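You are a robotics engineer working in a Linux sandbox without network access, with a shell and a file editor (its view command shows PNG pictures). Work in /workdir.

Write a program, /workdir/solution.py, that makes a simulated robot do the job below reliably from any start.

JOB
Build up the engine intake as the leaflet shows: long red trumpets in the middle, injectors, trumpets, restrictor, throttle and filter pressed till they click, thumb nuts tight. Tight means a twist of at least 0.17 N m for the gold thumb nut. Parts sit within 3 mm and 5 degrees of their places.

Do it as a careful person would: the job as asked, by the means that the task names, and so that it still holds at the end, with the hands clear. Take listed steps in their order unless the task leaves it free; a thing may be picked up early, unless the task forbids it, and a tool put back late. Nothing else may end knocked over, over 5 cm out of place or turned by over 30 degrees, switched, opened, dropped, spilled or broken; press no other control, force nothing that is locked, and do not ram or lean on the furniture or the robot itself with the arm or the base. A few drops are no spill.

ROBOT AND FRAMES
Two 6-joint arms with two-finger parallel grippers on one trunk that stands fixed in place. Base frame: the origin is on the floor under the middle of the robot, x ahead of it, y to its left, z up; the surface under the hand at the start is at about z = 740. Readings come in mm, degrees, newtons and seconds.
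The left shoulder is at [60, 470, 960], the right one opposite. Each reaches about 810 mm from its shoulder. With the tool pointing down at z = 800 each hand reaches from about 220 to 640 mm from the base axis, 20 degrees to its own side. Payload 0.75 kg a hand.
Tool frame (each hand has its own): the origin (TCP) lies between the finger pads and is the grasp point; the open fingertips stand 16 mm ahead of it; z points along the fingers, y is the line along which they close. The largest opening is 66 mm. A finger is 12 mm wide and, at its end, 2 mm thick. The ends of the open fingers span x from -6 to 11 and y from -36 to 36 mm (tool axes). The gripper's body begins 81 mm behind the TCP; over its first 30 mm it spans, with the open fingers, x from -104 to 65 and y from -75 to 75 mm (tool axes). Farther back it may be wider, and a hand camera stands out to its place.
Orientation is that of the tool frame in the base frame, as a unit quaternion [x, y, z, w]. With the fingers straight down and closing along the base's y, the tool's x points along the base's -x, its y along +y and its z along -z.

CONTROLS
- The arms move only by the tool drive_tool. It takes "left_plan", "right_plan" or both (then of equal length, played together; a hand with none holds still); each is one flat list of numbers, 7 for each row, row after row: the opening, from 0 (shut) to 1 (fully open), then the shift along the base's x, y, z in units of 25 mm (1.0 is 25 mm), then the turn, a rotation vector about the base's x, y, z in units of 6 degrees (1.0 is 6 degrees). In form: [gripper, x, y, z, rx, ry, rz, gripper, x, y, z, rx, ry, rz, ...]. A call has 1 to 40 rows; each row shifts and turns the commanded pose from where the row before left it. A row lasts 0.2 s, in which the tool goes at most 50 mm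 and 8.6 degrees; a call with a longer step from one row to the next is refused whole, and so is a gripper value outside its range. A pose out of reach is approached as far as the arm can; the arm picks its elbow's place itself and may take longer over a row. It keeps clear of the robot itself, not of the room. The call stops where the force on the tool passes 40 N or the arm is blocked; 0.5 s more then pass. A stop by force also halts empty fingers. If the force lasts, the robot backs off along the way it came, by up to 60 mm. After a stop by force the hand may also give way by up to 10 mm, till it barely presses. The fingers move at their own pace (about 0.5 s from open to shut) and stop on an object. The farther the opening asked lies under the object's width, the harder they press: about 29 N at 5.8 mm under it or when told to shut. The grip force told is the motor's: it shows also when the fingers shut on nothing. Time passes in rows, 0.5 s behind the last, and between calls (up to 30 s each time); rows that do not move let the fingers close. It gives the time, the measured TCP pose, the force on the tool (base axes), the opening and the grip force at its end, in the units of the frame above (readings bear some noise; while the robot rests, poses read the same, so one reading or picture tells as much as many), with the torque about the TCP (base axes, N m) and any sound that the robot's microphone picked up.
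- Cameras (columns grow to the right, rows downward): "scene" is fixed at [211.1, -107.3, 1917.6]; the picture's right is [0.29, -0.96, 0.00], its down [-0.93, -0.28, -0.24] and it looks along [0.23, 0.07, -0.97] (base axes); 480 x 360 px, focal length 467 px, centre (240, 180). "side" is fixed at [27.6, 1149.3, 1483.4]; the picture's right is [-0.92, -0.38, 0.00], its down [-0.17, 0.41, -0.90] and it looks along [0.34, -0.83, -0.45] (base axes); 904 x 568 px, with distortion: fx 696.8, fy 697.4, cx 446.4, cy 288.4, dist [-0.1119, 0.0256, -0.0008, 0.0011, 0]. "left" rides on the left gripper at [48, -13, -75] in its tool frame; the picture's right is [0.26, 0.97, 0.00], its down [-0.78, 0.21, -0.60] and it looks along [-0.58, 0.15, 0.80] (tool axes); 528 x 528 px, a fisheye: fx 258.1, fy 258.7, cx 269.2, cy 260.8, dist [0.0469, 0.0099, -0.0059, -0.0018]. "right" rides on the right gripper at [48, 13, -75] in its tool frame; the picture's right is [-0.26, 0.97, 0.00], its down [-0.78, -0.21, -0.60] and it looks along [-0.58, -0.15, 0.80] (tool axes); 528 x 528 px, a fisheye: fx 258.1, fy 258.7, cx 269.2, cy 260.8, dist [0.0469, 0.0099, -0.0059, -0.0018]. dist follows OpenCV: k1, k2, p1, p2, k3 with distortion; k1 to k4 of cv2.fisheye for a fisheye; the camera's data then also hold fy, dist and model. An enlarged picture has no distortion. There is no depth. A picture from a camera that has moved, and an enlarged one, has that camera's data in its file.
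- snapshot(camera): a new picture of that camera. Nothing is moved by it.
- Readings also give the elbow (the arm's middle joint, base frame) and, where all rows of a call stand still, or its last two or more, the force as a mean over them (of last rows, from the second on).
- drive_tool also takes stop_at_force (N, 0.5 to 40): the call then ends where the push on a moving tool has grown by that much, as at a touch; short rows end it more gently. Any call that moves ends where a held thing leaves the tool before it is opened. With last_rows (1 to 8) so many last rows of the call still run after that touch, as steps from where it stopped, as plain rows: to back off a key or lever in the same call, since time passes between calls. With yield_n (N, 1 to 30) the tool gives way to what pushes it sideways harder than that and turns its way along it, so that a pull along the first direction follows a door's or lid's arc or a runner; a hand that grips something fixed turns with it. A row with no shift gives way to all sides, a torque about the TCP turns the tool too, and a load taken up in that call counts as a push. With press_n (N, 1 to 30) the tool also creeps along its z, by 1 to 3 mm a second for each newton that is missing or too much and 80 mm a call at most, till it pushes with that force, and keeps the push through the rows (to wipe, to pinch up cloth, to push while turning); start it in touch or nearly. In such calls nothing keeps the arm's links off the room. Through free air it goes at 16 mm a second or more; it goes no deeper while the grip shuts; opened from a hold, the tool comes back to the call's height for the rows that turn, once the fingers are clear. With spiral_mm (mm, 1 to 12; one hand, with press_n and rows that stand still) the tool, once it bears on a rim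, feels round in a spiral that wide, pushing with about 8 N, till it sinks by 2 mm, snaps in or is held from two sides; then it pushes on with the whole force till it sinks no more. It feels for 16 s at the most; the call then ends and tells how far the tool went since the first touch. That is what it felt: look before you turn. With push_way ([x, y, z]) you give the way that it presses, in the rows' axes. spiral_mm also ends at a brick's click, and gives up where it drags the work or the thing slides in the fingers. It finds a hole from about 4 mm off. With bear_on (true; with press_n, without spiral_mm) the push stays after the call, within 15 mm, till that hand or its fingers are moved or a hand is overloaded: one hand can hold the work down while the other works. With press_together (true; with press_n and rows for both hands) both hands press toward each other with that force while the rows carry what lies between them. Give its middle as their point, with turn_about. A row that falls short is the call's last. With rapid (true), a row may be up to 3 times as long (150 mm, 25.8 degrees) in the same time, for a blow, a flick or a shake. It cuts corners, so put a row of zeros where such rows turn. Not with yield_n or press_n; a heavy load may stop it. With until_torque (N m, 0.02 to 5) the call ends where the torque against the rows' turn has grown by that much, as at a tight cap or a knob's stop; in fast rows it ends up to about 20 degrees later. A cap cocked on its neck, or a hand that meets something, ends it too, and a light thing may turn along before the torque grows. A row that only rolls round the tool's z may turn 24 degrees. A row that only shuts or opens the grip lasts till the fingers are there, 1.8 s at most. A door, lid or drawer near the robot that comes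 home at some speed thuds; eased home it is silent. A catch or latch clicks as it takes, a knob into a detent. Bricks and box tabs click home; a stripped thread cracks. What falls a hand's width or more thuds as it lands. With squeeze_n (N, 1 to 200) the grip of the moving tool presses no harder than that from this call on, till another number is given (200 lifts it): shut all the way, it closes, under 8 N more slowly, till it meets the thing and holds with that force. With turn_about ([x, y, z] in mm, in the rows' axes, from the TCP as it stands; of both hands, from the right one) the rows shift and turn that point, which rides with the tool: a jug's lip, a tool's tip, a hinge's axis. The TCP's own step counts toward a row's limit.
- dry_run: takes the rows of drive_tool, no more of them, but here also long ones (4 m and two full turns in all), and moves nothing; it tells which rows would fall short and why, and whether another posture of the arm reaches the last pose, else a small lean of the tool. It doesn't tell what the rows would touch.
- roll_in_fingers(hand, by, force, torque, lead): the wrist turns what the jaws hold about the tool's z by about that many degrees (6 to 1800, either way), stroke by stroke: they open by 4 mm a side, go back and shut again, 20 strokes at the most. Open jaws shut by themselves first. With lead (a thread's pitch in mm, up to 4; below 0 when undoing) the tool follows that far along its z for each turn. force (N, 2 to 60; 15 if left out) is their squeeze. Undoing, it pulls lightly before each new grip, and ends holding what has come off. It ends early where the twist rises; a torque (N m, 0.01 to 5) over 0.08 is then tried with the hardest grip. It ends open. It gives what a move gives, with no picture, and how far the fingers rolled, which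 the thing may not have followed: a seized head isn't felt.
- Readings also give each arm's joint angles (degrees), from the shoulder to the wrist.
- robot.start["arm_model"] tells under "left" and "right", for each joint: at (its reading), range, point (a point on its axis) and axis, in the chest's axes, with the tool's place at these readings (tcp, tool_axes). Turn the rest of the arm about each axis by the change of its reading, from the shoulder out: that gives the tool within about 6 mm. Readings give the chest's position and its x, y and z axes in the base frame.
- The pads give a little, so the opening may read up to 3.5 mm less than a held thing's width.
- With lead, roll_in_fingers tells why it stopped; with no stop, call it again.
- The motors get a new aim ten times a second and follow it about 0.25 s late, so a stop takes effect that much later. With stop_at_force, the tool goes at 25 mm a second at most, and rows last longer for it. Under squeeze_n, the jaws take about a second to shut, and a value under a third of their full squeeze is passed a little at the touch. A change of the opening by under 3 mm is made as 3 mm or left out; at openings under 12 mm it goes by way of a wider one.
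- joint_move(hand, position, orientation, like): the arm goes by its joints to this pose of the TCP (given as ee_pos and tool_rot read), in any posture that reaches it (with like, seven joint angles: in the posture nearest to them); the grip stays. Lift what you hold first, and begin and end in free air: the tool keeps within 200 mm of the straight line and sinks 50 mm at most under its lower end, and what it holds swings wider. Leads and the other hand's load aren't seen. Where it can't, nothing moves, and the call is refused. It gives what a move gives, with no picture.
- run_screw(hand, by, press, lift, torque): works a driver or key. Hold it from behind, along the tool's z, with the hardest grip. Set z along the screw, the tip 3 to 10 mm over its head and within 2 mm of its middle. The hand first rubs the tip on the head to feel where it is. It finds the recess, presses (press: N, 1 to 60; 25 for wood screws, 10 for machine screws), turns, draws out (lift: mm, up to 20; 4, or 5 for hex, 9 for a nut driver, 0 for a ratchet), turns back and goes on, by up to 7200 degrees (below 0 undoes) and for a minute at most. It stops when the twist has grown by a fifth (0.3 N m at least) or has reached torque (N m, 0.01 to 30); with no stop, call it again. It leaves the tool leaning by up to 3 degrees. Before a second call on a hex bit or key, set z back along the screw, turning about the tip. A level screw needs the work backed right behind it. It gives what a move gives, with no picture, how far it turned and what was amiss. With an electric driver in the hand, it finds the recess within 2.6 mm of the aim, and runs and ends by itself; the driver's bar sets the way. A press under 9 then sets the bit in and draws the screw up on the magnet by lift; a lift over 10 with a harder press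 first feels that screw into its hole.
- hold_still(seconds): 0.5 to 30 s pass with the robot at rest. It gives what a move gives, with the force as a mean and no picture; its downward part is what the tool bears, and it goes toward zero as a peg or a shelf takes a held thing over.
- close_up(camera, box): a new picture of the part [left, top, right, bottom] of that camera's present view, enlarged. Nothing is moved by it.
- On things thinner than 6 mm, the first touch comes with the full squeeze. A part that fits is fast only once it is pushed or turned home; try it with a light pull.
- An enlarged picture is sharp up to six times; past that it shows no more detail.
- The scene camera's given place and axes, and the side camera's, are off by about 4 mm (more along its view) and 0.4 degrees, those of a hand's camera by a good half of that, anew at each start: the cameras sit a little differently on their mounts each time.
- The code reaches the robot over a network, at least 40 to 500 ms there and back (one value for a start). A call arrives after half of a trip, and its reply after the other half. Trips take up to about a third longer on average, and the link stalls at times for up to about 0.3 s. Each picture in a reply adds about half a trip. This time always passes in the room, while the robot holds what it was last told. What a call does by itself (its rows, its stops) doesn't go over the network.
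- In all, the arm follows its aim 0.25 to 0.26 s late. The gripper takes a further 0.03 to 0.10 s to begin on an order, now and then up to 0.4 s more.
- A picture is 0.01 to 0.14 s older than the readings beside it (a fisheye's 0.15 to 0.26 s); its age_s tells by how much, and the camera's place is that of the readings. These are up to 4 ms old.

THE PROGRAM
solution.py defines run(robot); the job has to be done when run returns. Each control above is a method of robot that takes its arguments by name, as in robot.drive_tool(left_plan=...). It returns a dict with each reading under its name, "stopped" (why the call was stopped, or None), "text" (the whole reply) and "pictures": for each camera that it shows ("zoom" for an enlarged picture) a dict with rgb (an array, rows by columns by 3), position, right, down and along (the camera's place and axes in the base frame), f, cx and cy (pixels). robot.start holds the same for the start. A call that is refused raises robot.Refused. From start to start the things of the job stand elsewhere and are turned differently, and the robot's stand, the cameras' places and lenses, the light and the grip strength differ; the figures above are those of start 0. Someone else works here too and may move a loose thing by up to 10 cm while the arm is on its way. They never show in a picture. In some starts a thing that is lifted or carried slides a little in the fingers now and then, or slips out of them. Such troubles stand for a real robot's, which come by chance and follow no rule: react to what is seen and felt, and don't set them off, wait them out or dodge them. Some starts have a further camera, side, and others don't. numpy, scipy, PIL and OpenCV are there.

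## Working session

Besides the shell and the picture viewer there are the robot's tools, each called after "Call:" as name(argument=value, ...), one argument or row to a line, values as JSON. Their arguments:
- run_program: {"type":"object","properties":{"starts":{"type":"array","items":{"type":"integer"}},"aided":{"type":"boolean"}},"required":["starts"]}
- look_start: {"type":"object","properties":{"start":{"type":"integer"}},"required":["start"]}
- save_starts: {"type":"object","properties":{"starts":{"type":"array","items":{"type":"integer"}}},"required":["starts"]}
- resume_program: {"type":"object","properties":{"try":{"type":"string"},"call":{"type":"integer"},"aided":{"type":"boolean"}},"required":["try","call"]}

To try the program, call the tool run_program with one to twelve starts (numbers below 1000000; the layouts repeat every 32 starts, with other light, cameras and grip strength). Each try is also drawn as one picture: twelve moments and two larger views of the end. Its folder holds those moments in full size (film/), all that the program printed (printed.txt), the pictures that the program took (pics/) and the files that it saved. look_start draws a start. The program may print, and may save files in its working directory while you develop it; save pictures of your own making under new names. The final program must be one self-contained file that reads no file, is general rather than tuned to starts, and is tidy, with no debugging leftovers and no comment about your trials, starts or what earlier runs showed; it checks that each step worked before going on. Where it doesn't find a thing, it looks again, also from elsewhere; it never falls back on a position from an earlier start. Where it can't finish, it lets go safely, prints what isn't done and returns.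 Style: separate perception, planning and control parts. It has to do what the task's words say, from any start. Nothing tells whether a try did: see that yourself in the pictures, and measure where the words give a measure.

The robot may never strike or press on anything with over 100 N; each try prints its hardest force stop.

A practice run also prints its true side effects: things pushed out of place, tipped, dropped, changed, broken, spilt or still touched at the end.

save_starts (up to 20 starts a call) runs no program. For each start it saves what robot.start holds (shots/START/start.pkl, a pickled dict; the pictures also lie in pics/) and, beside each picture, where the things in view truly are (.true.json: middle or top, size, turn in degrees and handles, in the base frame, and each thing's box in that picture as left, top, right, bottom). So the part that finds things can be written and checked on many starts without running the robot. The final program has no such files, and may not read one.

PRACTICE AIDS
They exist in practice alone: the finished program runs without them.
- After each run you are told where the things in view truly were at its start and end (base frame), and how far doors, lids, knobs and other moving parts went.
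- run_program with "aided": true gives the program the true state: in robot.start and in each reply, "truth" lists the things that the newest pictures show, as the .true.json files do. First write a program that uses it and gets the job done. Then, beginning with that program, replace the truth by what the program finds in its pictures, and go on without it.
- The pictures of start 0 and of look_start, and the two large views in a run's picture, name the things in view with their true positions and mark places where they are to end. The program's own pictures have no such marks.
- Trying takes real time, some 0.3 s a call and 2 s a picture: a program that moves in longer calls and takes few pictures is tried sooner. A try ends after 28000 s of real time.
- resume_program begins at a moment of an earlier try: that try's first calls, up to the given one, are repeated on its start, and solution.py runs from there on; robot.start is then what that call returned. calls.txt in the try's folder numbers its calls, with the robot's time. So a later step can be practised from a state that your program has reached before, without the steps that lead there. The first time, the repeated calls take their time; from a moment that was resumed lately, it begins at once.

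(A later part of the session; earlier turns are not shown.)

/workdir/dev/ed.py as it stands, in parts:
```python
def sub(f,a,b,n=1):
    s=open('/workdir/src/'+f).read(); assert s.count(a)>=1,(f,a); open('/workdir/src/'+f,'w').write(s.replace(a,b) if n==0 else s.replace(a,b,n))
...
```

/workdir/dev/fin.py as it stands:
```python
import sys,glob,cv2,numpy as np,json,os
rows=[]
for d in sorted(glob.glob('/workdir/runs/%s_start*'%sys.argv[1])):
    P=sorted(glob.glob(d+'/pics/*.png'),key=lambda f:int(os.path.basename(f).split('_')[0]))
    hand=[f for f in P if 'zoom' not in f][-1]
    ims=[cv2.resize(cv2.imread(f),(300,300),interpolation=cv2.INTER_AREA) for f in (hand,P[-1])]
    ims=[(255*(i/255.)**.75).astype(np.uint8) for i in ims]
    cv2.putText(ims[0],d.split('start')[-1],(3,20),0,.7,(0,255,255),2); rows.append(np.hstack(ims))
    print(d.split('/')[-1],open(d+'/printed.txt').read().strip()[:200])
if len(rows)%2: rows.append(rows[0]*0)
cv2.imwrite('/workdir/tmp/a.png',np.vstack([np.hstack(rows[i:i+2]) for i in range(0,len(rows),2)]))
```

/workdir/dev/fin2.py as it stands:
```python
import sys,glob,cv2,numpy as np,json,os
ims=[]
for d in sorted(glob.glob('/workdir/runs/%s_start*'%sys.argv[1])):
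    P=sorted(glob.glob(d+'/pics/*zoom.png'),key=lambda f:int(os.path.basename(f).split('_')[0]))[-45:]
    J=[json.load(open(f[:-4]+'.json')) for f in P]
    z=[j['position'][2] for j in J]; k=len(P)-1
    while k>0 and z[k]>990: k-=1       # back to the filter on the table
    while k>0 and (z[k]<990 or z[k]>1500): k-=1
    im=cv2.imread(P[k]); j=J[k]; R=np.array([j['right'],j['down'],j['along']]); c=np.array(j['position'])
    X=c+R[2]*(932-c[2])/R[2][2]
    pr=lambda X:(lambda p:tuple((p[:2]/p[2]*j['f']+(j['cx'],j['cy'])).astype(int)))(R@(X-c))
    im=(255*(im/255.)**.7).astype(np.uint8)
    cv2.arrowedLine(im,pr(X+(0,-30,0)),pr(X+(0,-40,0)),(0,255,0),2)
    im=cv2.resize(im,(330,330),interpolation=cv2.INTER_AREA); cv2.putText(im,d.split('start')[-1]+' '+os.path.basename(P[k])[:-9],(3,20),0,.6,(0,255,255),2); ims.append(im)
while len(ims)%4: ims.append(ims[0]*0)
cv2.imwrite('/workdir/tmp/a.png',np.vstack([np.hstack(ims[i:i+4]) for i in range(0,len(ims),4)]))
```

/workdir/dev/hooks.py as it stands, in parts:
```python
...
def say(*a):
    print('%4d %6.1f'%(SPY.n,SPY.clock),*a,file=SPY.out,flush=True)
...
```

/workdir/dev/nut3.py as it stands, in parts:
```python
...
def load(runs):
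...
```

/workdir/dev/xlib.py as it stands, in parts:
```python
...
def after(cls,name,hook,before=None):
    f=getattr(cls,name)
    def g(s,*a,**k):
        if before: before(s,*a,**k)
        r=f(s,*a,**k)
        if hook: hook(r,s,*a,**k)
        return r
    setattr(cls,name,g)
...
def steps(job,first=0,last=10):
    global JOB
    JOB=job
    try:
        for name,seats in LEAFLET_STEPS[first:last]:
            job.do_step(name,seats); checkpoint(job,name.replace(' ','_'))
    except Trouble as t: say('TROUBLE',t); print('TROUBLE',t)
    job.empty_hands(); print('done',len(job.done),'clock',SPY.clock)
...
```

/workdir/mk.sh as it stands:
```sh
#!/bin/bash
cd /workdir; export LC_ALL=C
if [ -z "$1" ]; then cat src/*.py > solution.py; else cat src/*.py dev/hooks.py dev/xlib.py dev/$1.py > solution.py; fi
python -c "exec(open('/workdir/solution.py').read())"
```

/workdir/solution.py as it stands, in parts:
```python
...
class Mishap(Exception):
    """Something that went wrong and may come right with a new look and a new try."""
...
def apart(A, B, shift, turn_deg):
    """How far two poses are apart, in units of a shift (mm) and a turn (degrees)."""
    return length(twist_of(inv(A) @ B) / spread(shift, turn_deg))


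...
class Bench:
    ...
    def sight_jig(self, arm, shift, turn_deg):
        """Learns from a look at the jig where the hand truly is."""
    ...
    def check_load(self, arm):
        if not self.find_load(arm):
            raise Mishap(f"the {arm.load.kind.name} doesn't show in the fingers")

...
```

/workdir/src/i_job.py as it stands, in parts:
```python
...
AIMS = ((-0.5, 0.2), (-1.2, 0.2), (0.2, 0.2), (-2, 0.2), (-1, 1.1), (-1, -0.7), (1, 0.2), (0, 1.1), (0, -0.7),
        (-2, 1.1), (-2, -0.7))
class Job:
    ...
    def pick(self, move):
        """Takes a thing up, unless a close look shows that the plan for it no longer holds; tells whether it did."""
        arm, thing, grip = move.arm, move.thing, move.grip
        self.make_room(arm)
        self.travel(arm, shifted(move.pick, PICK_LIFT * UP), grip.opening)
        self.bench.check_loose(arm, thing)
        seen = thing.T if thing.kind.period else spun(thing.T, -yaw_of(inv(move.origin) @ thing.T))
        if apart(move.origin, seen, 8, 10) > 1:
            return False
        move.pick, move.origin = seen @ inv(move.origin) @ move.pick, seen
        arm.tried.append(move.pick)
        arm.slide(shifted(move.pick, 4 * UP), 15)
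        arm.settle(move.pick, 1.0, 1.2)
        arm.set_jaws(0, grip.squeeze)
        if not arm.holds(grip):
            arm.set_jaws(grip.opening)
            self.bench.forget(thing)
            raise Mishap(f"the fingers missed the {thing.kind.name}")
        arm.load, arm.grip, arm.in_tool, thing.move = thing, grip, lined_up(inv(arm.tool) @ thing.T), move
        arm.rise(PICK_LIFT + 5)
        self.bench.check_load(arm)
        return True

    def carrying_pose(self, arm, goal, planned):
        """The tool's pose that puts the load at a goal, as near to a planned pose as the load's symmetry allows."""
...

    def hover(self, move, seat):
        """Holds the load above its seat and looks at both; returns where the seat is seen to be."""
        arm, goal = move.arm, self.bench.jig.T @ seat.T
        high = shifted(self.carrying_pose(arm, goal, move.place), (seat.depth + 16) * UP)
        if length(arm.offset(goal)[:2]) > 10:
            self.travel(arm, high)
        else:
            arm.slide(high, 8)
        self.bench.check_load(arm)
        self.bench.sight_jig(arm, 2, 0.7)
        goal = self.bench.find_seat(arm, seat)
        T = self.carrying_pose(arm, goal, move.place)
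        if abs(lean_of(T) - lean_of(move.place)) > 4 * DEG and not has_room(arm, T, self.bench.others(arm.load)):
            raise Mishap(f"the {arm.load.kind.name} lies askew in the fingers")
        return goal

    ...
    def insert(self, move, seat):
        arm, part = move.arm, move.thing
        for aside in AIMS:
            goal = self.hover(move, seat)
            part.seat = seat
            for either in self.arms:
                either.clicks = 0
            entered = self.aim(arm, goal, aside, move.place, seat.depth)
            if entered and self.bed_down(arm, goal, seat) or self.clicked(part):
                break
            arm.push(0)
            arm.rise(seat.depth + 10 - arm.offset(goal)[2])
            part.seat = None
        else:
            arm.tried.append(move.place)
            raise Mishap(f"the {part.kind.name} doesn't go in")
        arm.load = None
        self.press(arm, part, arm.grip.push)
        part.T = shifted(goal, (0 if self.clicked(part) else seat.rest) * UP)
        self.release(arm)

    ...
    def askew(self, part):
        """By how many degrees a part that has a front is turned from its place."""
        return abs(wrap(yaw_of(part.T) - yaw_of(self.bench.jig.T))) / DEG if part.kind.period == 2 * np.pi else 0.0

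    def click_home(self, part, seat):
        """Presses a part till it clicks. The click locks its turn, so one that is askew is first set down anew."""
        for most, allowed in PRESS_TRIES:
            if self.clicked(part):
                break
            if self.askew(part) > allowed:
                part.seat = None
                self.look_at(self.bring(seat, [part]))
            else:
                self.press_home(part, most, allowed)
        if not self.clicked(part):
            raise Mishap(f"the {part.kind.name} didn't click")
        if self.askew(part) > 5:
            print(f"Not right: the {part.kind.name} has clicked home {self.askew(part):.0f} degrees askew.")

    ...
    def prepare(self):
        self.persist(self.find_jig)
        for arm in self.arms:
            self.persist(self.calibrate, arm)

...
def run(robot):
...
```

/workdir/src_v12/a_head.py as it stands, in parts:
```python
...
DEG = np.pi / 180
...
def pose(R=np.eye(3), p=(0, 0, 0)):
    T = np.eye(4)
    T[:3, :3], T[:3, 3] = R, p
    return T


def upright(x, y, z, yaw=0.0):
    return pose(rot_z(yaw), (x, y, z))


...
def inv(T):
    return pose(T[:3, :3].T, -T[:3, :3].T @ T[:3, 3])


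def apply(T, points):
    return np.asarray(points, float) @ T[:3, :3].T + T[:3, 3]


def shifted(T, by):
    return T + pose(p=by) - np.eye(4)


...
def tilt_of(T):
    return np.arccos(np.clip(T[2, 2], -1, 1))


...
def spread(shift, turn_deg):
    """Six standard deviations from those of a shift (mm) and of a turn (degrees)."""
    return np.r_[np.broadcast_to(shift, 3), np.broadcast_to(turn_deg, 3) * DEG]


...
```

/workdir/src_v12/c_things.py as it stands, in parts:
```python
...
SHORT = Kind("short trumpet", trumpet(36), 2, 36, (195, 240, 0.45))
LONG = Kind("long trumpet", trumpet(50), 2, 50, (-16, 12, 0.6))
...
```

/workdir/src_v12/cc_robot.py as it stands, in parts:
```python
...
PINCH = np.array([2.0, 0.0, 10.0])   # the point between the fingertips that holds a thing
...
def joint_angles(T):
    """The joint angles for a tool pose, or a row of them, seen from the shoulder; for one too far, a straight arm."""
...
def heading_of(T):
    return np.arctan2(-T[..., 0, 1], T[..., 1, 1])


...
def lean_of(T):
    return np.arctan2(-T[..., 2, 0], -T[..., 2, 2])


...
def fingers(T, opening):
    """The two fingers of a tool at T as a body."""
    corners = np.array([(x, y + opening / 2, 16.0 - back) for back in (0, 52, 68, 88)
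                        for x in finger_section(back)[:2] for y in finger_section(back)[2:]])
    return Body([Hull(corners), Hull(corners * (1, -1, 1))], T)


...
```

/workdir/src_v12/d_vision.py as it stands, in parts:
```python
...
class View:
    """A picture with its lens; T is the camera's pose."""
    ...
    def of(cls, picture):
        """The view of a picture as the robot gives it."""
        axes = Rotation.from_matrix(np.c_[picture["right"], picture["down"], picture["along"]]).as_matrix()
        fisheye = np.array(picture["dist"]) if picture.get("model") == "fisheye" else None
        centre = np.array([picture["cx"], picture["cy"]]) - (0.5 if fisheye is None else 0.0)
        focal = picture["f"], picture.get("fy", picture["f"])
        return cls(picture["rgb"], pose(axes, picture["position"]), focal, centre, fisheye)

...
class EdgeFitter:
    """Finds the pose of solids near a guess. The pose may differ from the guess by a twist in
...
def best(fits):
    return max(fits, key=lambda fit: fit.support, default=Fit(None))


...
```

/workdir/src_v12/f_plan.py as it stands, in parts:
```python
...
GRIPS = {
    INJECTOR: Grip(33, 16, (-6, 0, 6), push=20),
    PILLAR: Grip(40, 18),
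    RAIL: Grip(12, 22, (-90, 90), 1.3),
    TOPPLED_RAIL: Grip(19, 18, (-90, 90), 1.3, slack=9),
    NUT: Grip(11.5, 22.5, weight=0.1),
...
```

View /workdir/tmp/a.png

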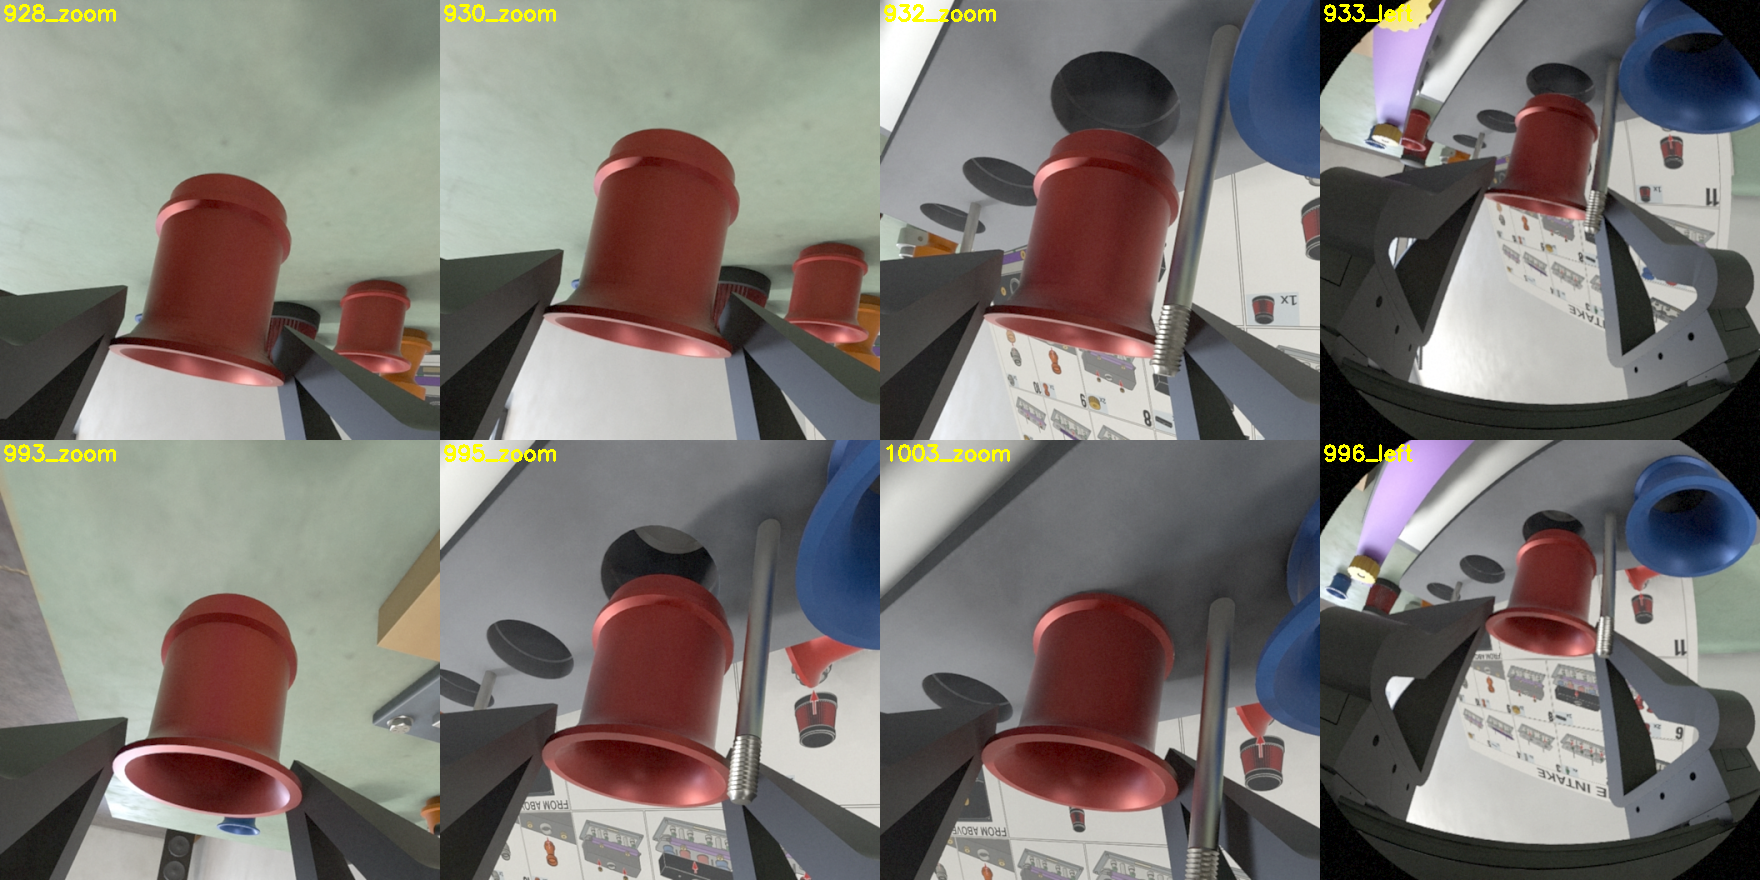

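```bash
cd /workdir/dev && cat ../src/cc_robot.py | sed -n 1,89p; sed -n 25,45p ../src/c_things.py; cat > p19.py <<'EOF'
from vis import *
import json
D='/workdir/runs/059_start250/pics/'
def V(n):
    j=json.load(open(D+n+'.json')); j['rgb']=cv2.imread(D+n+'.png')[...,::-1].copy(); return View.of(j)
mount=pose(Rotation.from_matrix(np.c_[[0.26,0.97,0],[-0.78,0.21,-0.60],[-0.58,0.15,0.80]]).as_matrix(),(48,-13,-75))
ims=[]
for n,kind in (('882',SHORT),('884',SHORT),('893',SHORT),('928',LONG),('930',LONG),('932',LONG),('993',LONG),('995',LONG),('1003',LONG)):
    v=V(n+'_zoom'); tool=v.T@inv(mount); g=GRIPS[kind]; fits=[]
    for d in itertools.product((-6,0,6),(0,),(-8,-3,2)):
        p=apply(tool,PINCH+d); F=EdgeFitter(v,kind.solids,upright(p[0],p[1],p[2]-g.height,0),spread(4,(5,5,0)),pivot=pose(p=p),hiders=[fingers(tool,51)]); f=F.run(3); fits.append((f.support,f,F))
    _,f,F=max(fits,key=lambda x:x[0])
    rim=apply(inv(tool)@f.T,(0,0,kind.height-1)); 
    print(n,'lean %.0f h %.0f'%(lean_of(tool)/DEG,heading_of(tool)/DEG),'sup %.2f'%f.support,'rim centre in tool',rim.round(1),'pinch err',(apply(inv(tool)@f.T,(0,0,g.height))-PINCH).round(1),'tilt %.1f'%(tilt_of(f.T)/DEG),'q',(joint_angles(shifted(tool,-np.array([60,470,960])))/DEG).round(),'foot',f.T[:3,3].round())
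v=V('921_zoom'); tool=v.T@inv(mount); p=apply(tool,PINCH)
f=best(EdgeFitter(v,LONG.solids,upright(p[0]+a,p[1]+b,p[2]-85,0),spread(4,(3,3,0))).run(3) for a in (-6,0,6) for b in (-6,0,6)); print('921',f.support,f.T[:3,3].round(1),p.round(1),tilt_of(f.T)/DEG)
v=V('988_zoom'); tool=v.T@inv(mount); p=apply(tool,PINCH)
f=best(EdgeFitter(v,LONG.solids,upright(p[0]+a,p[1]+b,p[2]-85,0),spread(4,(3,3,0))).run(3) for a in (-6,0,6) for b in (-6,0,6)); print('988',f.support,f.T[:3,3].round(1),p.round(1),tilt_of(f.T)/DEG)
EOF
python p19.py
```

```text
# ======================================================================================
# The robot's build
# ======================================================================================
UPPER_ARM, ELBOW_OFFSET, FOREARM, WRIST_TO_TCP = 305.94, 11.31 * DEG, 300.0, 199.7
FULL_OPENING = 66.0
PINCH = np.array([2.0, 0.0, 10.0])   # the point between the fingertips that holds a thing
TIP = np.array([7.5, 0.0, 15.5])     # the point between the fingertips that presses on a thing


def tool_pose(q):
    """The tool's pose, seen from the shoulder, at the six joint angles."""
    waist = rot_z(q[0])
    forearm = waist @ rot_y(q[1] + q[2])
    R = forearm @ rot_z(q[3]) @ rot_y(q[4]) @ rot_z(q[5])
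    upper_arm = waist @ rot_y(q[1] + ELBOW_OFFSET)
    return pose(R, upper_arm[:, 2] * UPPER_ARM + forearm[:, 2] * FOREARM + R[:, 2] * WRIST_TO_TCP)


def joint_angles(T):
    """The joint angles for a tool pose, or a row of them, seen from the shoulder; for one too far, a straight arm."""
    x, y, z = (T[..., :3, 3] - T[..., :3, 2] * WRIST_TO_TCP).T
    cosine = (x * x + y * y + z * z - UPPER_ARM ** 2 - FOREARM ** 2) / (2 * UPPER_ARM * FOREARM)
    bend = np.arccos(np.clip(cosine, -1, 1))
    waist = np.arctan2(y, x)
    pitch = np.arctan2(np.hypot(x, y), z) - np.arctan2(FOREARM * np.sin(bend), UPPER_ARM + FOREARM * np.cos(bend))
    M = Rotation.from_euler("ZY", np.stack([waist, pitch + bend], -1)).inv().as_matrix() @ T[..., :3, :3]
    return np.stack([waist, pitch - ELBOW_OFFSET, bend + ELBOW_OFFSET, np.arctan2(M[..., 1, 2], M[..., 0, 2]),
                     np.arccos(np.clip(M[..., 2, 2], -1, 1)), np.arctan2(M[..., 2, 1], -M[..., 2, 0])], -1)


def hand_turn(heading, roll, lean):
    """The orientation of a tool whose fingers lean from straight down toward a heading, and whose jaws
    are rolled out of level; for arrays of angles, an array of orientations."""
    angles = np.stack(np.broadcast_arrays(heading, roll, np.pi - lean), -1)
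    return Rotation.from_euler("ZXY", angles.reshape(-1, 3)).as_matrix().reshape(*angles.shape, 3)


def hand_pose(point, heading, lean):
    """The pose of a tool with level jaws that pinches at a point."""
    R = hand_turn(heading, 0, lean)
    return pose(R, point - R @ PINCH)


def heading_of(T):
    return np.arctan2(-T[..., 0, 1], T[..., 1, 1])


def roll_of(T):
    return np.arcsin(np.clip(T[..., 2, 1], -1, 1))


def lean_of(T):
    return np.arctan2(-T[..., 2, 0], -T[..., 2, 2])


def lined_up(in_tool):
    """The pose of a thing in the tool frame once the jaws have squared its axis to themselves."""
    hinge = np.cross((0, 1, 0), in_tool[:3, 2])
    R = rot_of(hinge / length(hinge) * np.arcsin(in_tool[1, 2]))
    return pose(R, PINCH - R @ PINCH) @ in_tool


def finger_section(back):
    """A finger's extent in x, and in y from its pad, `back` mm behind its tip."""
    return (np.interp(back, (0, 68, 88), (-3.5, -29, -21)), np.interp(back, (0, 68, 88), (7.5, 27, 21)),
            0.1 * back, min(2 + 0.5 * back, 28))


def fingers(T, opening):
    """The two fingers of a tool at T as a body."""
    corners = np.array([(x, y + opening / 2, 16.0 - back) for back in (0, 52, 68, 88)
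                        for x in finger_section(back)[:2] for y in finger_section(back)[2:]])
    return Body([Hull(corners), Hull(corners * (1, -1, 1))], T)


def hand_balls(opening, camera):
    """Balls (x, y, z, radius) in the tool frame that cover the hand."""
    balls = []
    for back in (1, 3, 5.5, 8.5, 12, 16, 21, 27, 34, 42, 52, 64, 78):
        x0, x1, y0, y1 = finger_section(back)
        r = (y1 - y0) / 2
        for x in np.linspace(x0 + 0.8 * r, x1 - 0.8 * r, 5):
            balls += [(x, side * (opening / 2 + y0 + r), 16 - back, r) for side in (-1, 1)]
    balls += [(x, y, -87, 16) for x in (-8, 8) for y in np.linspace(-64, 64, 11)]
    balls += [(x, 0, z, 30) for x, z in ((-12, -115), (-5, -145), (0, -175), (0, -205))]
    balls += [(x, y, z, 17) for x, z in ((-50, -122), (-72, -120), (-95, -110), (-98, -122)) for y in (-9, 9)]
    return np.array(balls + [(*(camera + (4.6, 0, -6.4)), 14), (32, camera[1], -85, 8)])


def board(half_width, run, rise):
    corners = [(x, y, z) for x, z in ((0, 2), (run, rise), (run, 0)) for y in (-half_width, half_width)]
    return Hull(corners, [(0, 1), (0, 2), (1, 3), (2, 3)], sparse=2)


def trumpet(height):
    wall = [(18.3, 0), (18.3, 7.5), (21, 7.5), (21, 10.5), (19, 12.5), (19, height - 14), (21.5, height - 6),
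            (26, height - 2), (26, height)]
    bore = [(16, 0), (16, height - 14), (19.5, height - 4), (23.5, height)]
    return [Round(wall, bore, [(26, height - 0.5), (21, 7.5)])]


TABLE_Z = 740.0
CYLINDERS_Y = (-105, -35, 35, 105)
STUDS_Y = (-70, 70)
FRONT_X = -78.0
PLATE_Z, BOSS_Z, DECK_Z, FRONT_TIP_Z, REAR_TIP_Z = 13.9, 25.9, 55.9, 90.3, 130.3
FLUTE = 20 * DEG
RACK_SLOTS_Y, RACK_FLOOR_Z = (-82.5, -27.5, 27.5, 82.5), 6.5
882 lean 31 h -83 sup 0.77 rim centre in tool [-0.3 -0.6  7.5] pinch err [-0.3 -0.5  1. ] tilt 2.4 q [-53.  45.  71. -23.  38.  45.] foot [392. -56. 785.]
884 lean 31 h -33 sup 0.70 rim centre in tool [-0.3 -0.6  7.5] pinch err [-0.3 -0.5  1. ] tilt 1.5 q [-33.  47.  63.   1.  40.  -0.] foot [607. 123. 811.]
893 lean 31 h -33 sup 0.72 rim centre in tool [-0.3 -0.6  7.5] pinch err [-0.3 -0.5  1. ] tilt 1.8 q [-33.  46.  62.  -0.  40.   1.] foot [608. 117. 814.]
928 lean 49 h -63 sup 0.75 rim centre in tool [-6.4 -0.5  7.3] pinch err [-5.4 -0.5 -0.1] tilt 1.8 q [-63.  60.  49.   4.  22.  -3.] foot [ 395. -182.  781.]
930 lean 49 h -63 sup 0.75 rim centre in tool [-6.5 -0.5  7.4] pinch err [-5.4 -0.5  0. ] tilt 1.8 q [-63.  60.  49.   4.  22.  -3.] foot [ 395. -182.  781.]
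932 lean 51 h -62 sup 0.64 rim centre in tool [-6.5 -0.5  7.6] pinch err [-5.4 -0.5  0.2] tilt 2.6 q [-31.  50.  64. -51.  29.  69.] foot [611.  52. 814.]
993 lean 41 h -92 sup 0.75 rim centre in tool [-1.1 -0.5  6.8] pinch err [-0.5 -0.5 -0.1] tilt 2.8 q [-50.  44.  75. -44.  36.  74.] foot [391. -62. 786.]
995 lean 40 h -52 sup 0.70 rim centre in tool [-1.1 -0.5  6.9] pinch err [-0.5 -0.5 -0.1] tilt 1.7 q [-34.  51.  56. -17.  36.  29.] foot [609.  55. 811.]
1003 lean 40 h -52 sup 0.75 rim centre in tool [-1.7 -0.4  6.3] pinch err [-1.2 -0.4 -0.5] tilt 2.7 q [-35.  53.  56. -17.  33.  29.] foot [607.  51. 789.]
921 0.8296928284119304 [ 395.9 -181.4  735.8] [ 392.5 -182.8  819.4] 2.4258879039988845
988 0.8618255590017541 [388.7 -61.4 740.5] [386.7 -53.  824.1] 2.223579210840278
```

```bash
cd /workdir && grep -n "'load'" dev/xlib.py | cut -c1-330; python - <<'EOF'
import glob,re,numpy as np,collections
S=collections.defaultdict(list); big=[]
for f in sorted(glob.glob('runs/0[3-5]*_start*/log.txt')):
    L=open(f).read().split('\n'); kind=None; first=False
    for i,l in enumerate(L):
        m=re.search(r'===== ([a-z ]+) \[',l)
        if m: kind=m.group(1)
        if ' PLAN ' in l: first=True; plan=l
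        m=re.search(r' load \[\s*([-\d.]+)\s+([-\d.]+)\s+([-\d.]+)\s*\] tilt ([\d.]+)',l)
        if m and first:
            first=False; e=np.array(list(map(float,m.groups()))); S[kind].append(e)
            if abs(e[0])>3 or (kind and 'trumpet' in kind and abs(e[0])>2.3):
                nxt=[x for x in L[i+1:i+60] if 'MISHAP' in x or '=====' in x][:1]
                big.append((f.split('/')[1],kind,e,re.search(r'PLAN (.*?) (final|relay)',plan).group(0)[5:] if re.search('final|relay',plan) else '',nxt[0][12:70] if nxt else ''))
for k,v in S.items():
    v=np.array(v); print('%-14s n%4d'%(k,len(v)),'x pct',np.percentile(v[:,0],[0,1,5,50,95,99,100]).round(1),'z',np.percentile(v[:,2],[0,1,50,99,100]).round(1))
for b in big: print(*b)
EOF
```

```text
41:after(Bench,'find_load',lambda r,s,arm,*a:say('load',twist_of(inv(pose(p=PINCH))@arm.in_tool@pose(p=(0,0,arm.grip.height)))[:3].round(1),'tilt %.1f'%(tilt_of(arm.load.T)/DEG),'open',arm.opening,*true_of(arm.load)))
injector       n 155 x pct [-2.5 -2.4 -1.8 -0.4  1.   1.7  1.8] z [-0.8 -0.6  0.9  2.1  2.4]
pillar         n  78 x pct [-3.4 -2.4 -1.3  0.   1.7  2.6  2.7] z [-2.  -2.  -0.7  4.3  4.7]
fuel rail      n  54 x pct [-2.1 -2.  -1.7 -0.2  1.6  2.7  3.3] z [-3.7 -3.  -0.6  3.3  5.8]
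thumb nut      n 151 x pct [-2.6 -2.5 -1.5  0.3  1.8  2.4  3.1] z [-1.8 -1.5 -0.3  1.2  2.4]
short trumpet  n  87 x pct [-2.4 -2.1 -1.6 -0.3  1.8  2.6  2.8] z [-3.  -2.9 -0.6  2.1  7.9]
long trumpet   n  81 x pct [-5.2 -3.  -1.9 -0.8  0.8  1.7  2.1] z [-4.9 -3.7 -0.3  1.2  1.6]
plenum cover   n  38 x pct [-1.7 -1.5 -1.   0.2  1.3  1.6  1.6] z [-2.5 -2.2 -0.5  1.4  1.4]
restrictor     n  40 x pct [-2.3 -2.2 -1.9 -0.6  0.5  1.   1.2] z [-1.  -0.9  0.2  1.6  2. ]
throttle       n  51 x pct [-6.5 -4.1 -1.2 -0.2  1.   1.7  2.2] z [-1.2 -1.2  0.2  3.9  6.1]
air filter     n  43 x pct [-2.6 -2.4 -1.6 -0.9  0.8  1.2  1.5] z [-2.7 -2.7 -1.5  0.1  0.2]
031_start39 long trumpet [-2.5  0.5 -2.9  0.5] 6.6 right lean 15 pick 40 place 50 l15 r-0 h45 relay ===== long trumpet [  0. -35.  48.]
031_start47 short trumpet [ 2.6 -0.2 -0.5  0.3] 0.5 left lean 25 pick -80 place -40 l25 r0 h31 final ===== long trumpet [ 0. 35. 48.]
033_start73 throttle [-6.5  1.   6.1  0.4] 2.2 right lean 40 pick 54 place 30 l40 r0 h38 final ===== air filter [  0.    0.  202.8]
035_start100 pillar [-3.4  0.8  4.7 27.2] 18.6 left lean 25 pick -20 place -50 l25 r-25 h43 relay ===== fuel rail [-78.   0.  60.]
037_start108 thumb nut [ 3.1 -0.5  0.   0.2] 0.6 left lean 20 pick -60 place -60 l20 r0 h12 final 
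037_start108 short trumpet [ 2.8 -0.5  0.7  0.6] 0.6 left lean 25 pick -60 place -30 l25 r0 h31 final ===== long trumpet [ 0. 35. 48.]
037_start111 short trumpet [-2.4  0.7 -0.9  0.5] 0.5 left lean 25 pick -80 place -40 l25 r0 h31 final ===== long trumpet [ 0. 35. 48.]
037_start137 long trumpet [-5.2  1.1 -4.9  7.3] 1.2 right lean 30 pick -10 place 50 l30 r0 h45 final ===== short trumpet [   0. -105.   48.]
042_start16 fuel rail [3.3 0.5 5.8 1.2] 7.0 left lean 30 pick 13 place -90 l30 r-0 h12 final 
042_start55 long trumpet [-2.5 -0.2  0.3  0.4] 3.8 right lean 45 pick 60 place 50 l45 r-0 h45 final ===== short trumpet [   0. -105.   48.]
```

```bash
cd /workdir && python - <<'EOF'
import glob,re,numpy as np,collections
S=collections.defaultdict(list)
for f in sorted(glob.glob('runs/0[3-5]*_start*/log.txt')):
    L=open(f).read().split('\n'); kind=None; last=None; n=0
    for i,l in enumerate(L):
        m=re.search(r'===== ([a-z ]+) \[',l)
        if m: kind=m.group(1)
        if ' PLAN ' in l: n=0
        m=re.search(r' load \[\s*([-\d.]+)\s+([-\d.]+)\s+([-\d.]+)\s*\] tilt ([\d.]+)',l)
        if m: last=np.array(list(map(float,m.groups())))
        if 'hover off' in l and last is not None:
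            n+=1; S[kind].append(last)
            if abs(last[0])>3.5:
                nxt=[x for x in L[i+1:i+80] if 'MISHAP' in x or '=====' in x][:1]
                print(f.split('/')[1],kind,'aim',n,last,nxt[0][12:70] if nxt else '')
for k,v in S.items():
    v=np.array(v); print('%-14s n%4d'%(k,len(v)),'x pct',np.percentile(v[:,0],[0,1,5,50,95,99,100]).round(1))
EOF
cat dev/x8.py; grep -n "def steps" -A12 dev/xlib.py
```

```text
031_start45 air filter aim 1 [ 4.1 -0.2  2.6  1.1] 
033_start73 throttle aim 1 [-6.5  1.   6.2  0.2] ===== air filter [  0.    0.  202.8]
033_start73 throttle aim 2 [-6.4  1.   7.2  2.1] ===== air filter [  0.    0.  202.8]
033_start73 throttle aim 3 [-6.5  1.   7.1  0.9] ===== air filter [  0.    0.  202.8]
033_start73 throttle aim 4 [-6.5  1.   7.1  0.4] ===== air filter [  0.    0.  202.8]
035_start109 long trumpet aim 2 [-4.1 -0.3 -3.1  6.1] ===== short trumpet [   0. -105.   48.]
037_start137 long trumpet aim 1 [-5.2  1.2 -5.   0.1] ===== short trumpet [   0. -105.   48.]
042_start16 fuel rail aim 8 [-3.9  3.1 -5.1  0.2] MISHAP the fuel rail doesn't go in
042_start16 fuel rail aim 9 [-4.   3.  -5.3  0.2] MISHAP the fuel rail doesn't go in
042_start16 fuel rail aim 10 [-4.1  3.  -5.4  0.2] MISHAP the fuel rail doesn't go in
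042_start16 fuel rail aim 11 [-4.2  3.  -5.5  0.4] MISHAP the fuel rail doesn't go in
injector       n 160 x pct [-2.6 -2.5 -1.9 -0.4  0.9  1.6  1.9]
pillar         n  97 x pct [-1.9 -1.7 -1.1  0.4  2.2  2.4  2.8]
fuel rail      n 113 x pct [-4.2 -4.1 -2.   0.   1.9  3.2  3.3]
thumb nut      n 198 x pct [-2.6 -2.5 -1.6  0.3  2.1  2.8  3.1]
short trumpet  n  86 x pct [-2.4 -2.1 -1.8 -0.3  1.9  2.6  2.8]
long trumpet   n  82 x pct [-5.2 -4.3 -2.  -0.9  1.   2.3  2.5]
plenum cover   n  48 x pct [-1.5 -1.5 -1.   0.2  1.1  1.5  1.5]
restrictor     n  38 x pct [-2.2 -2.1 -1.8 -0.6  1.2  2.3  2.9]
throttle       n  64 x pct [-6.5 -6.5 -5.7 -0.2  1.   2.7  3.4]
air filter     n  35 x pct [-2.5 -2.4 -1.7 -0.9  1.3  3.2  4.1]
def main(robot):
    job=Job(robot); job.prepare(); checkpoint(job,'cal'); steps(job)
48:def steps(job,first=0,last=10):
49-    global JOB
50-    JOB=job
51-    try:
52-        for name,seats in LEAFLET_STEPS[first:last]:
53-            job.do_step(name,seats); checkpoint(job,name.replace(' ','_'))
54-    except Trouble as t: say('TROUBLE',t); print('TROUBLE',t)
55-    job.empty_hands(); print('done',len(job.done),'clock',SPY.clock)
56-_pp=plan_stance
57-def plan_stance(*a):
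58-    r=_pp(*a); say('PRESSPLAN',r[0].name,round(heading_of(r[1])/DEG),round(lean_of(r[1])/DEG)); return r
59-if hasattr(Planner,'tipping_move'): after(Planner,'tipping_move',lambda m,s,*a: say('TIPPLAN','%.1f'%m.cost,*((m.arm.name,'pick h%.0f l%.0f r%.0f place h%.0f r%.0f'%tuple(np.array([heading_of(m.pick),lean_of(m.pick),roll_of(m.pick),heading_of(m.place),roll_of(m.place)])/DEG),m.goal[:3,3].round()) if m.arm else ())))
```

```bash
cd /workdir && cat > tmp/e.py <<'EOF'
import sys; sys.path.insert(0,'/workdir/dev')
from ed import *
sub('i_job.py','''    def hover(self, move, seat):
''','''    def check_hold(self, move):
        """A load that has got to the edges of the fingers would spring out of them when it is pushed."""
        pinched = apply(move.arm.in_tool @ inv(move.origin) @ move.pick, PINCH)
        if abs(pinched[0] - PINCH[0]) > 4.5:
            raise Mishap(f"only the fingers' edges hold the {move.thing.kind.name}")

    def hover(self, move, seat):
''')
sub('i_job.py','''        self.bench.check_load(arm)
        self.bench.sight_jig(arm, 2, 0.7)
''','''        self.bench.check_load(arm)
        self.check_hold(move)
        self.bench.sight_jig(arm, 2, 0.7)
''')
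sub('i_job.py','''        arm, part = move.arm, move.thing
        for aside in AIMS:
''','''        arm, part = move.arm, move.thing
        self.check_hold(move)
        for aside in AIMS:
''')
sub('i_job.py','''print(f"Not right: the {part.kind.name} has clicked home {self.askew(part):.0f} degrees askew.")''','''print(f"In doubt: the {part.kind.name} has clicked home, but looks {self.askew(part):.0f} degrees askew.")''')
EOF
python tmp/e.py; cat > dev/x35.py <<'EOF'
def main(robot):
    job=Job(robot); job.prepare(); todo={LONG:-5.6,SHORT:5.6}; last=[None]
    after(Planner,'next_move',lambda m,s,*a: last.__setitem__(0,m))
    def spoil(r,s,arm,thing):
        m=last[0]
        if m.final and thing.kind in todo and apart(m.origin,thing.T,3,10)<1:
            d=todo.pop(thing.kind); thing.T=shifted(thing.T,-d*m.pick[:3,0]); say('SPOILED',d)
    after(Bench,'check_loose',spoil)
    after(Job,'check_hold',None,lambda s,m: say('HOLD',(apply(m.arm.in_tool@inv(m.origin)@m.pick,PINCH)-PINCH).round(1)))
    steps(job,4,5)
EOF
./mk.sh x35; awk 'length>120' src/*.py | wc -l
```

```text
0
```

Call:
run_program(
  starts=[250,236],
  aided=true,
)

```text
start 250: the program ran to its end; ended at 458 s after 271 calls; force stops 0; side effects: none; picture: runs/060_start250/film.png
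truly, at the start (base frame, mm): rail pillar middle [582.0, 174.0, 763.0], turned -120.0 degrees; rail pillar middle [626.0, 189.0, 763.0], turned -103.0 degrees; fuel rail middle [373.0, 29.0, 749.0], turned -84.0 degrees; plenum cover middle [648.0, 381.0, 778.0], turned -12.0 degrees; fuel injector middle [451.0, 116.0, 773.0], turned -87.0 degrees; fuel injector middle [455.0, 61.0, 773.0], turned -87.0 degrees; fuel injector middle [458.0, 6.0, 773.0], turned -87.0 degrees; fuel injector middle [461.0, -49.0, 773.0], turned -87.0 degrees; gold thumb nut middle [379.0, 242.0, 746.0], turned -82.0 degrees; gold thumb nut middle [436.0, 175.0, 746.0], turned -85.0 degrees; short intake trumpet middle [470.0, -210.0, 758.0], turned -90.0 degrees; long intake trumpet middle [392.0, -185.0, 765.0], turned -62.0 degrees; long intake trumpet middle [545.0, -208.0, 765.0], turned -73.0 degrees; short intake trumpet middle [476.0, -355.0, 758.0], turned -82.0 degrees; gold thumb nut middle [479.0, 182.0, 746.0], turned -68.0 degrees; gold thumb nut middle [608.0, 268.0, 746.0], turned -69.0 degrees
truly, at the end (base frame, mm): rail pillar middle [582.0, 174.0, 763.0], turned -120.0 degrees; rail pillar middle [626.0, 189.0, 763.0], turned -103.0 degrees; fuel rail middle [373.0, 29.0, 749.0], turned -84.0 degrees; plenum cover middle [648.0, 381.0, 778.0], turned -12.0 degrees; fuel injector middle [451.0, 116.0, 773.0], turned -87.0 degrees; fuel injector middle [455.0, 61.0, 773.0], turned -87.0 degrees; fuel injector middle [458.0, 6.0, 773.0], turned -87.0 degrees; fuel injector middle [461.0, -49.0, 773.0], turned -87.0 degrees; gold thumb nut middle [379.0, 242.0, 746.0], turned -82.0 degrees; gold thumb nut middle [436.0, 175.0, 746.0], turned -85.0 degrees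; short intake trumpet middle [605.0, 120.0, 806.0], turned -60.0 degrees; long intake trumpet middle [605.0, 50.0, 813.0], turned -67.0 degrees; long intake trumpet middle [605.0, -20.0, 813.0], turned -13.0 degrees; short intake trumpet middle [605.0, -90.0, 806.0], turned -109.0 degrees; gold thumb nut middle [479.0, 182.0, 746.0], turned -68.0 degrees; gold thumb nut middle [608.0, 268.0, 746.0], turned -69.0 degrees
72 MISHAP only the fingers' edges hold the short trumpet
142 MISHAP only the fingers' edges hold the long trumpet
146 MISHAP the long trumpet has left the fingers
done 1 clock 457.8
real 354s

start 236: the program ran to its end; ended at 553 s after 289 calls; force stops 0; side effects: none; picture: runs/060_start236/film.png
truly, at the start (base frame, mm): rail pillar middle [580.0, 179.0, 763.0], turned -110.0 degrees; rail pillar middle [668.0, 251.0, 763.0], turned -113.0 degrees; fuel rail middle [362.0, -73.0, 749.0], turned -87.0 degrees; plenum cover middle [595.0, 346.0, 778.0], turned 9.0 degrees; fuel injector middle [428.0, 98.0, 773.0], turned -82.0 degrees; fuel injector middle [435.0, 44.0, 773.0], turned -82.0 degrees; fuel injector middle [442.0, -11.0, 773.0], turned -82.0 degrees; fuel injector middle [450.0, -65.0, 773.0], turned -82.0 degrees; gold thumb nut middle [354.0, 162.0, 746.0], turned -123.0 degrees; gold thumb nut middle [476.0, 197.0, 746.0], turned -100.0 degrees; short intake trumpet middle [482.0, -206.0, 758.0], turned -88.0 degrees; long intake trumpet middle [379.0, -272.0, 765.0], turned -123.0 degrees; long intake trumpet middle [560.0, -209.0, 765.0], turned -109.0 degrees; short intake trumpet middle [461.0, -401.0, 758.0], turned -96.0 degrees; gold thumb nut middle [413.0, 177.0, 746.0], turned -55.0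 degrees; gold thumb nut middle [525.0, 187.0, 746.0], turned -127.0 degrees
truly, at the end (base frame, mm): rail pillar middle [580.0, 179.0, 763.0], turned -110.0 degrees; rail pillar middle [668.0, 251.0, 763.0], turned -113.0 degrees; fuel rail middle [362.0, -73.0, 749.0], turned -87.0 degrees; plenum cover middle [595.0, 346.0, 778.0], turned 9.0 degrees; fuel injector middle [428.0, 98.0, 773.0], turned -82.0 degrees; fuel injector middle [435.0, 44.0, 773.0], turned -82.0 degrees; fuel injector middle [442.0, -11.0, 773.0], turned -82.0 degrees; fuel injector middle [450.0, -65.0, 773.0], turned -82.0 degrees; gold thumb nut middle [354.0, 162.0, 746.0], turned -123.0 degrees; gold thumb nut middle [476.0, 197.0, 746.0], turned -100.0 degrees; short intake trumpet middle [605.0, 120.0, 806.0], turned -132.0 degrees; long intake trumpet middle [605.0, -20.0, 813.0], turned -154.0 degrees; long intake trumpet middle [605.0, 50.0, 813.0], turned -138.0 degrees; short intake trumpet middle [605.0, -90.0, 806.0], turned -108.0 degrees; gold thumb nut middle [413.0, 177.0, 746.0], turned -55.0 degrees; gold thumb nut middle [525.0, 187.0, 746.0], turned -127.0 degrees
168 MISHAP only the fingers' edges hold the long trumpet
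229 MISHAP only the fingers' edges hold the short trumpet
done 1 clock 552.8
real 401s
```

```bash
cd /workdir; for s in 250 236; do echo == $s; grep -v "  fit \|PUSH\|PRESSPLAN\|SEEN\| hover \|push 5\|low \|AIM" runs/060_start$s/log.txt | cut -c1-150 | sed -n '1,200p' | grep -A9 -B2 "SPOILED" | head -48; done
```

```text
== 250
  57  114.8 down [ 2.7  3.2 -2.6]
  60  119.4 PLAN 5.5 left lean 45 pick -80 place -60 l45 r0 h31 final [ 443. -117.] [602. 120. 788.]
  63  134.9 SPOILED 5.6
  72  146.3 load [ 5.6  1.8 -0.1] tilt 0.2 open 50.9 T [446.0, -119.0] z[785.0, 821.0] yaw -81.0 tilt 0
  72  146.3 HOLD [ 5.6  1.8 -0.1]
  72  146.3 MISHAP only the fingers' edges hold the short trumpet
  74  151.0 load [ 5.7  1.9 -0. ] tilt 0.3 open 50.9 T [443.0, -121.0] z[754.0, 790.0] yaw -41.0 tilt 0
  79  158.9 down [ 2.7 -1.3 -3.7]
  92  172.0 SURVEY {'fuel ': 1, 'rack': 1, 'plenu': 1, 'injec': 4, 'short': 2, 'long ': 2, 'restr': 1, 'thumb': 4, 'air f': 1, 'throt': 1, 'pilla': 2}
  92  172.0 ===== short trumpet [  0. 105.  48.]
  92  172.0 PLAN 6.8 left lean 45 pick -40 place -60 l45 r0 h31 final [ 446. -124.] [602. 120. 788.]
 100  193.1 load [-0.9  1.9  0.3] tilt 0.1 open 50.9 T [454.0, -118.0] z[783.0, 819.0] yaw -41.0 tilt 0
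--
 131  238.5 ===== long trumpet [ 0. 35. 48.]
 131  238.5 PLAN 7.4 left lean 50 pick -60 place -60 l50 r-0 h45 final [ 389. -186.] [602.  50. 788.]
 133  243.2 SPOILED -5.6
 142  252.3 load [-8.7  1.9 -0.2] tilt 1.6 open 47.4 T [393.0, -184.0] z[783.0, 835.0] yaw -61.0 tilt 2
 142  252.3 HOLD [-8.7  1.9 -0.2]
 142  252.3 MISHAP only the fingers' edges hold the long trumpet
 144  257.2 load [-8.7  1.8 -0.1] tilt 0.4 open 47.4 T [392.0, -179.0] z[751.0, 802.0] yaw -81.0 tilt 1
 146  261.1 MISHAP the long trumpet has left the fingers
 160  275.4 SURVEY {'fuel ': 1, 'rack': 1, 'plenu': 1, 'injec': 4, 'short': 1, 'long ': 2, 'restr': 1, 'thumb': 4, 'air f': 1, 'throt': 1, 'pilla': 2}
 160  275.4 ===== long trumpet [ 0. 35. 48.]
 160  275.4 PLAN 8.0 left lean 50 pick -70 place -60 l50 r-0 h45 final [ 390. -182.] [602.  50. 788.]
 167  297.9 load [-2.9  2.1  0.9] tilt 0.6 open 49.8 T [394.0, -181.0] z[783.0, 833.0] yaw -78.0 tilt 0
== 236
 157  320.8 ===== long trumpet [  0. -35.  48.]
 157  320.8 PLAN 4.5 right lean 45 pick 70 place 49 l45 r-0 h45 final [ 381. -263.] [609. -13. 788.]
 160  334.1 SPOILED -5.6
 168  343.3 load [-7.6  1.1 -0. ] tilt 0.2 open 47.8 T [380.0, -270.0] z[786.0, 837.0] yaw -123.0 tilt 0
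 168  343.3 HOLD [-7.6  1.1 -0. ]
 168  343.3 MISHAP only the fingers' edges hold the long trumpet
 170  352.2 load [-7.6  1.1  0.1] tilt 0.7 open 47.8 T [377.0, -275.0] z[753.0, 803.0] yaw 147.0 tilt 0
 174  360.2 down [ 5.2  2.8 -5.2]
 186  371.3 SURVEY {'fuel ': 1, 'rack': 1, 'plenu': 1, 'injec': 4, 'short': 1, 'long ': 1, 'restr': 1, 'thumb': 4, 'air f': 1, 'throt': 1, 'pilla': 2}
 186  371.3 ===== long trumpet [  0. -35.  48.]
 186  371.3 PLAN 4.6 right lean 45 pick -10 place 49 l45 r0 h45 final [ 386. -263.] [609. -13. 788.]
 193  390.9 load [-1.1  1.2  0.2] tilt 0.8 open 50.0 T [379.0, -269.0] z[786.0, 836.0] yaw 149.0 tilt 1
--
 222  436.9 ===== short trumpet [   0. -105.   48.]
 222  436.9 PLAN 1.7 right lean 35 pick 50 place 29 l35 r0 h31 final [ 461. -393.] [609. -83. 788.]
 224  441.7 SPOILED 5.6
 229  449.4 load [5.5 1.  0.4] tilt 0.6 open 50.5 T [461.0, -401.0] z[786.0, 823.0] yaw -96.0 tilt 0
 229  449.4 HOLD [5.5 1.  0.4]
 229  449.4 MISHAP only the fingers' edges hold the short trumpet
 231  455.4 load [5.6 1.  0.4] tilt 0.2 open 50.5 T [462.0, -398.0] z[756.0, 792.0] yaw -176.0 tilt 0
 236  464.3 down [-0.5 -1.8 -5. ]
 248  474.7 SURVEY {'fuel ': 1, 'rack': 1, 'plenu': 1, 'injec': 4, 'short': 1, 'long ': 0, 'restr': 1, 'thumb': 4, 'air f': 1, 'throt': 1, 'pilla': 2}
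 248  474.7 ===== short trumpet [   0. -105.   48.]
 248  474.7 PLAN 1.7 right lean 35 pick -30 place 29 l35 r0 h31 final [ 465. -391.] [609. -83. 788.]
 256  494.8 load [-2.5  1.2 -0.9] tilt 1.3 open 49.4 T [461.0, -398.0] z[785.0, 822.0] yaw -172.0 tilt 1
```

```bash
cd /workdir && ./mk.sh && awk 'length>120' solution.py | wc -l && rm -rf src_v13 && cp -r src src_v13 && md5sum solution.py && grep -c "say(\|checkpoint\|pickle" solution.py; python dev/fin.py 059; cp tmp/a.png tmp/b.png; python dev/fin2.py 059
```

```text
0
4aa9b937c577c4811b83ff326e0aa1c3  solution.py
0
059_start224 
059_start228 
059_start233 
059_start236 Not right: the throttle has clicked home 13 degrees askew.
059_start238 
059_start242 
059_start247 
059_start250 Stopped, as no hand can bring the long trumpet to its place. Not done: trumpets, plenum cover, nuts on the cover, restrictor, throttle, air filter
```

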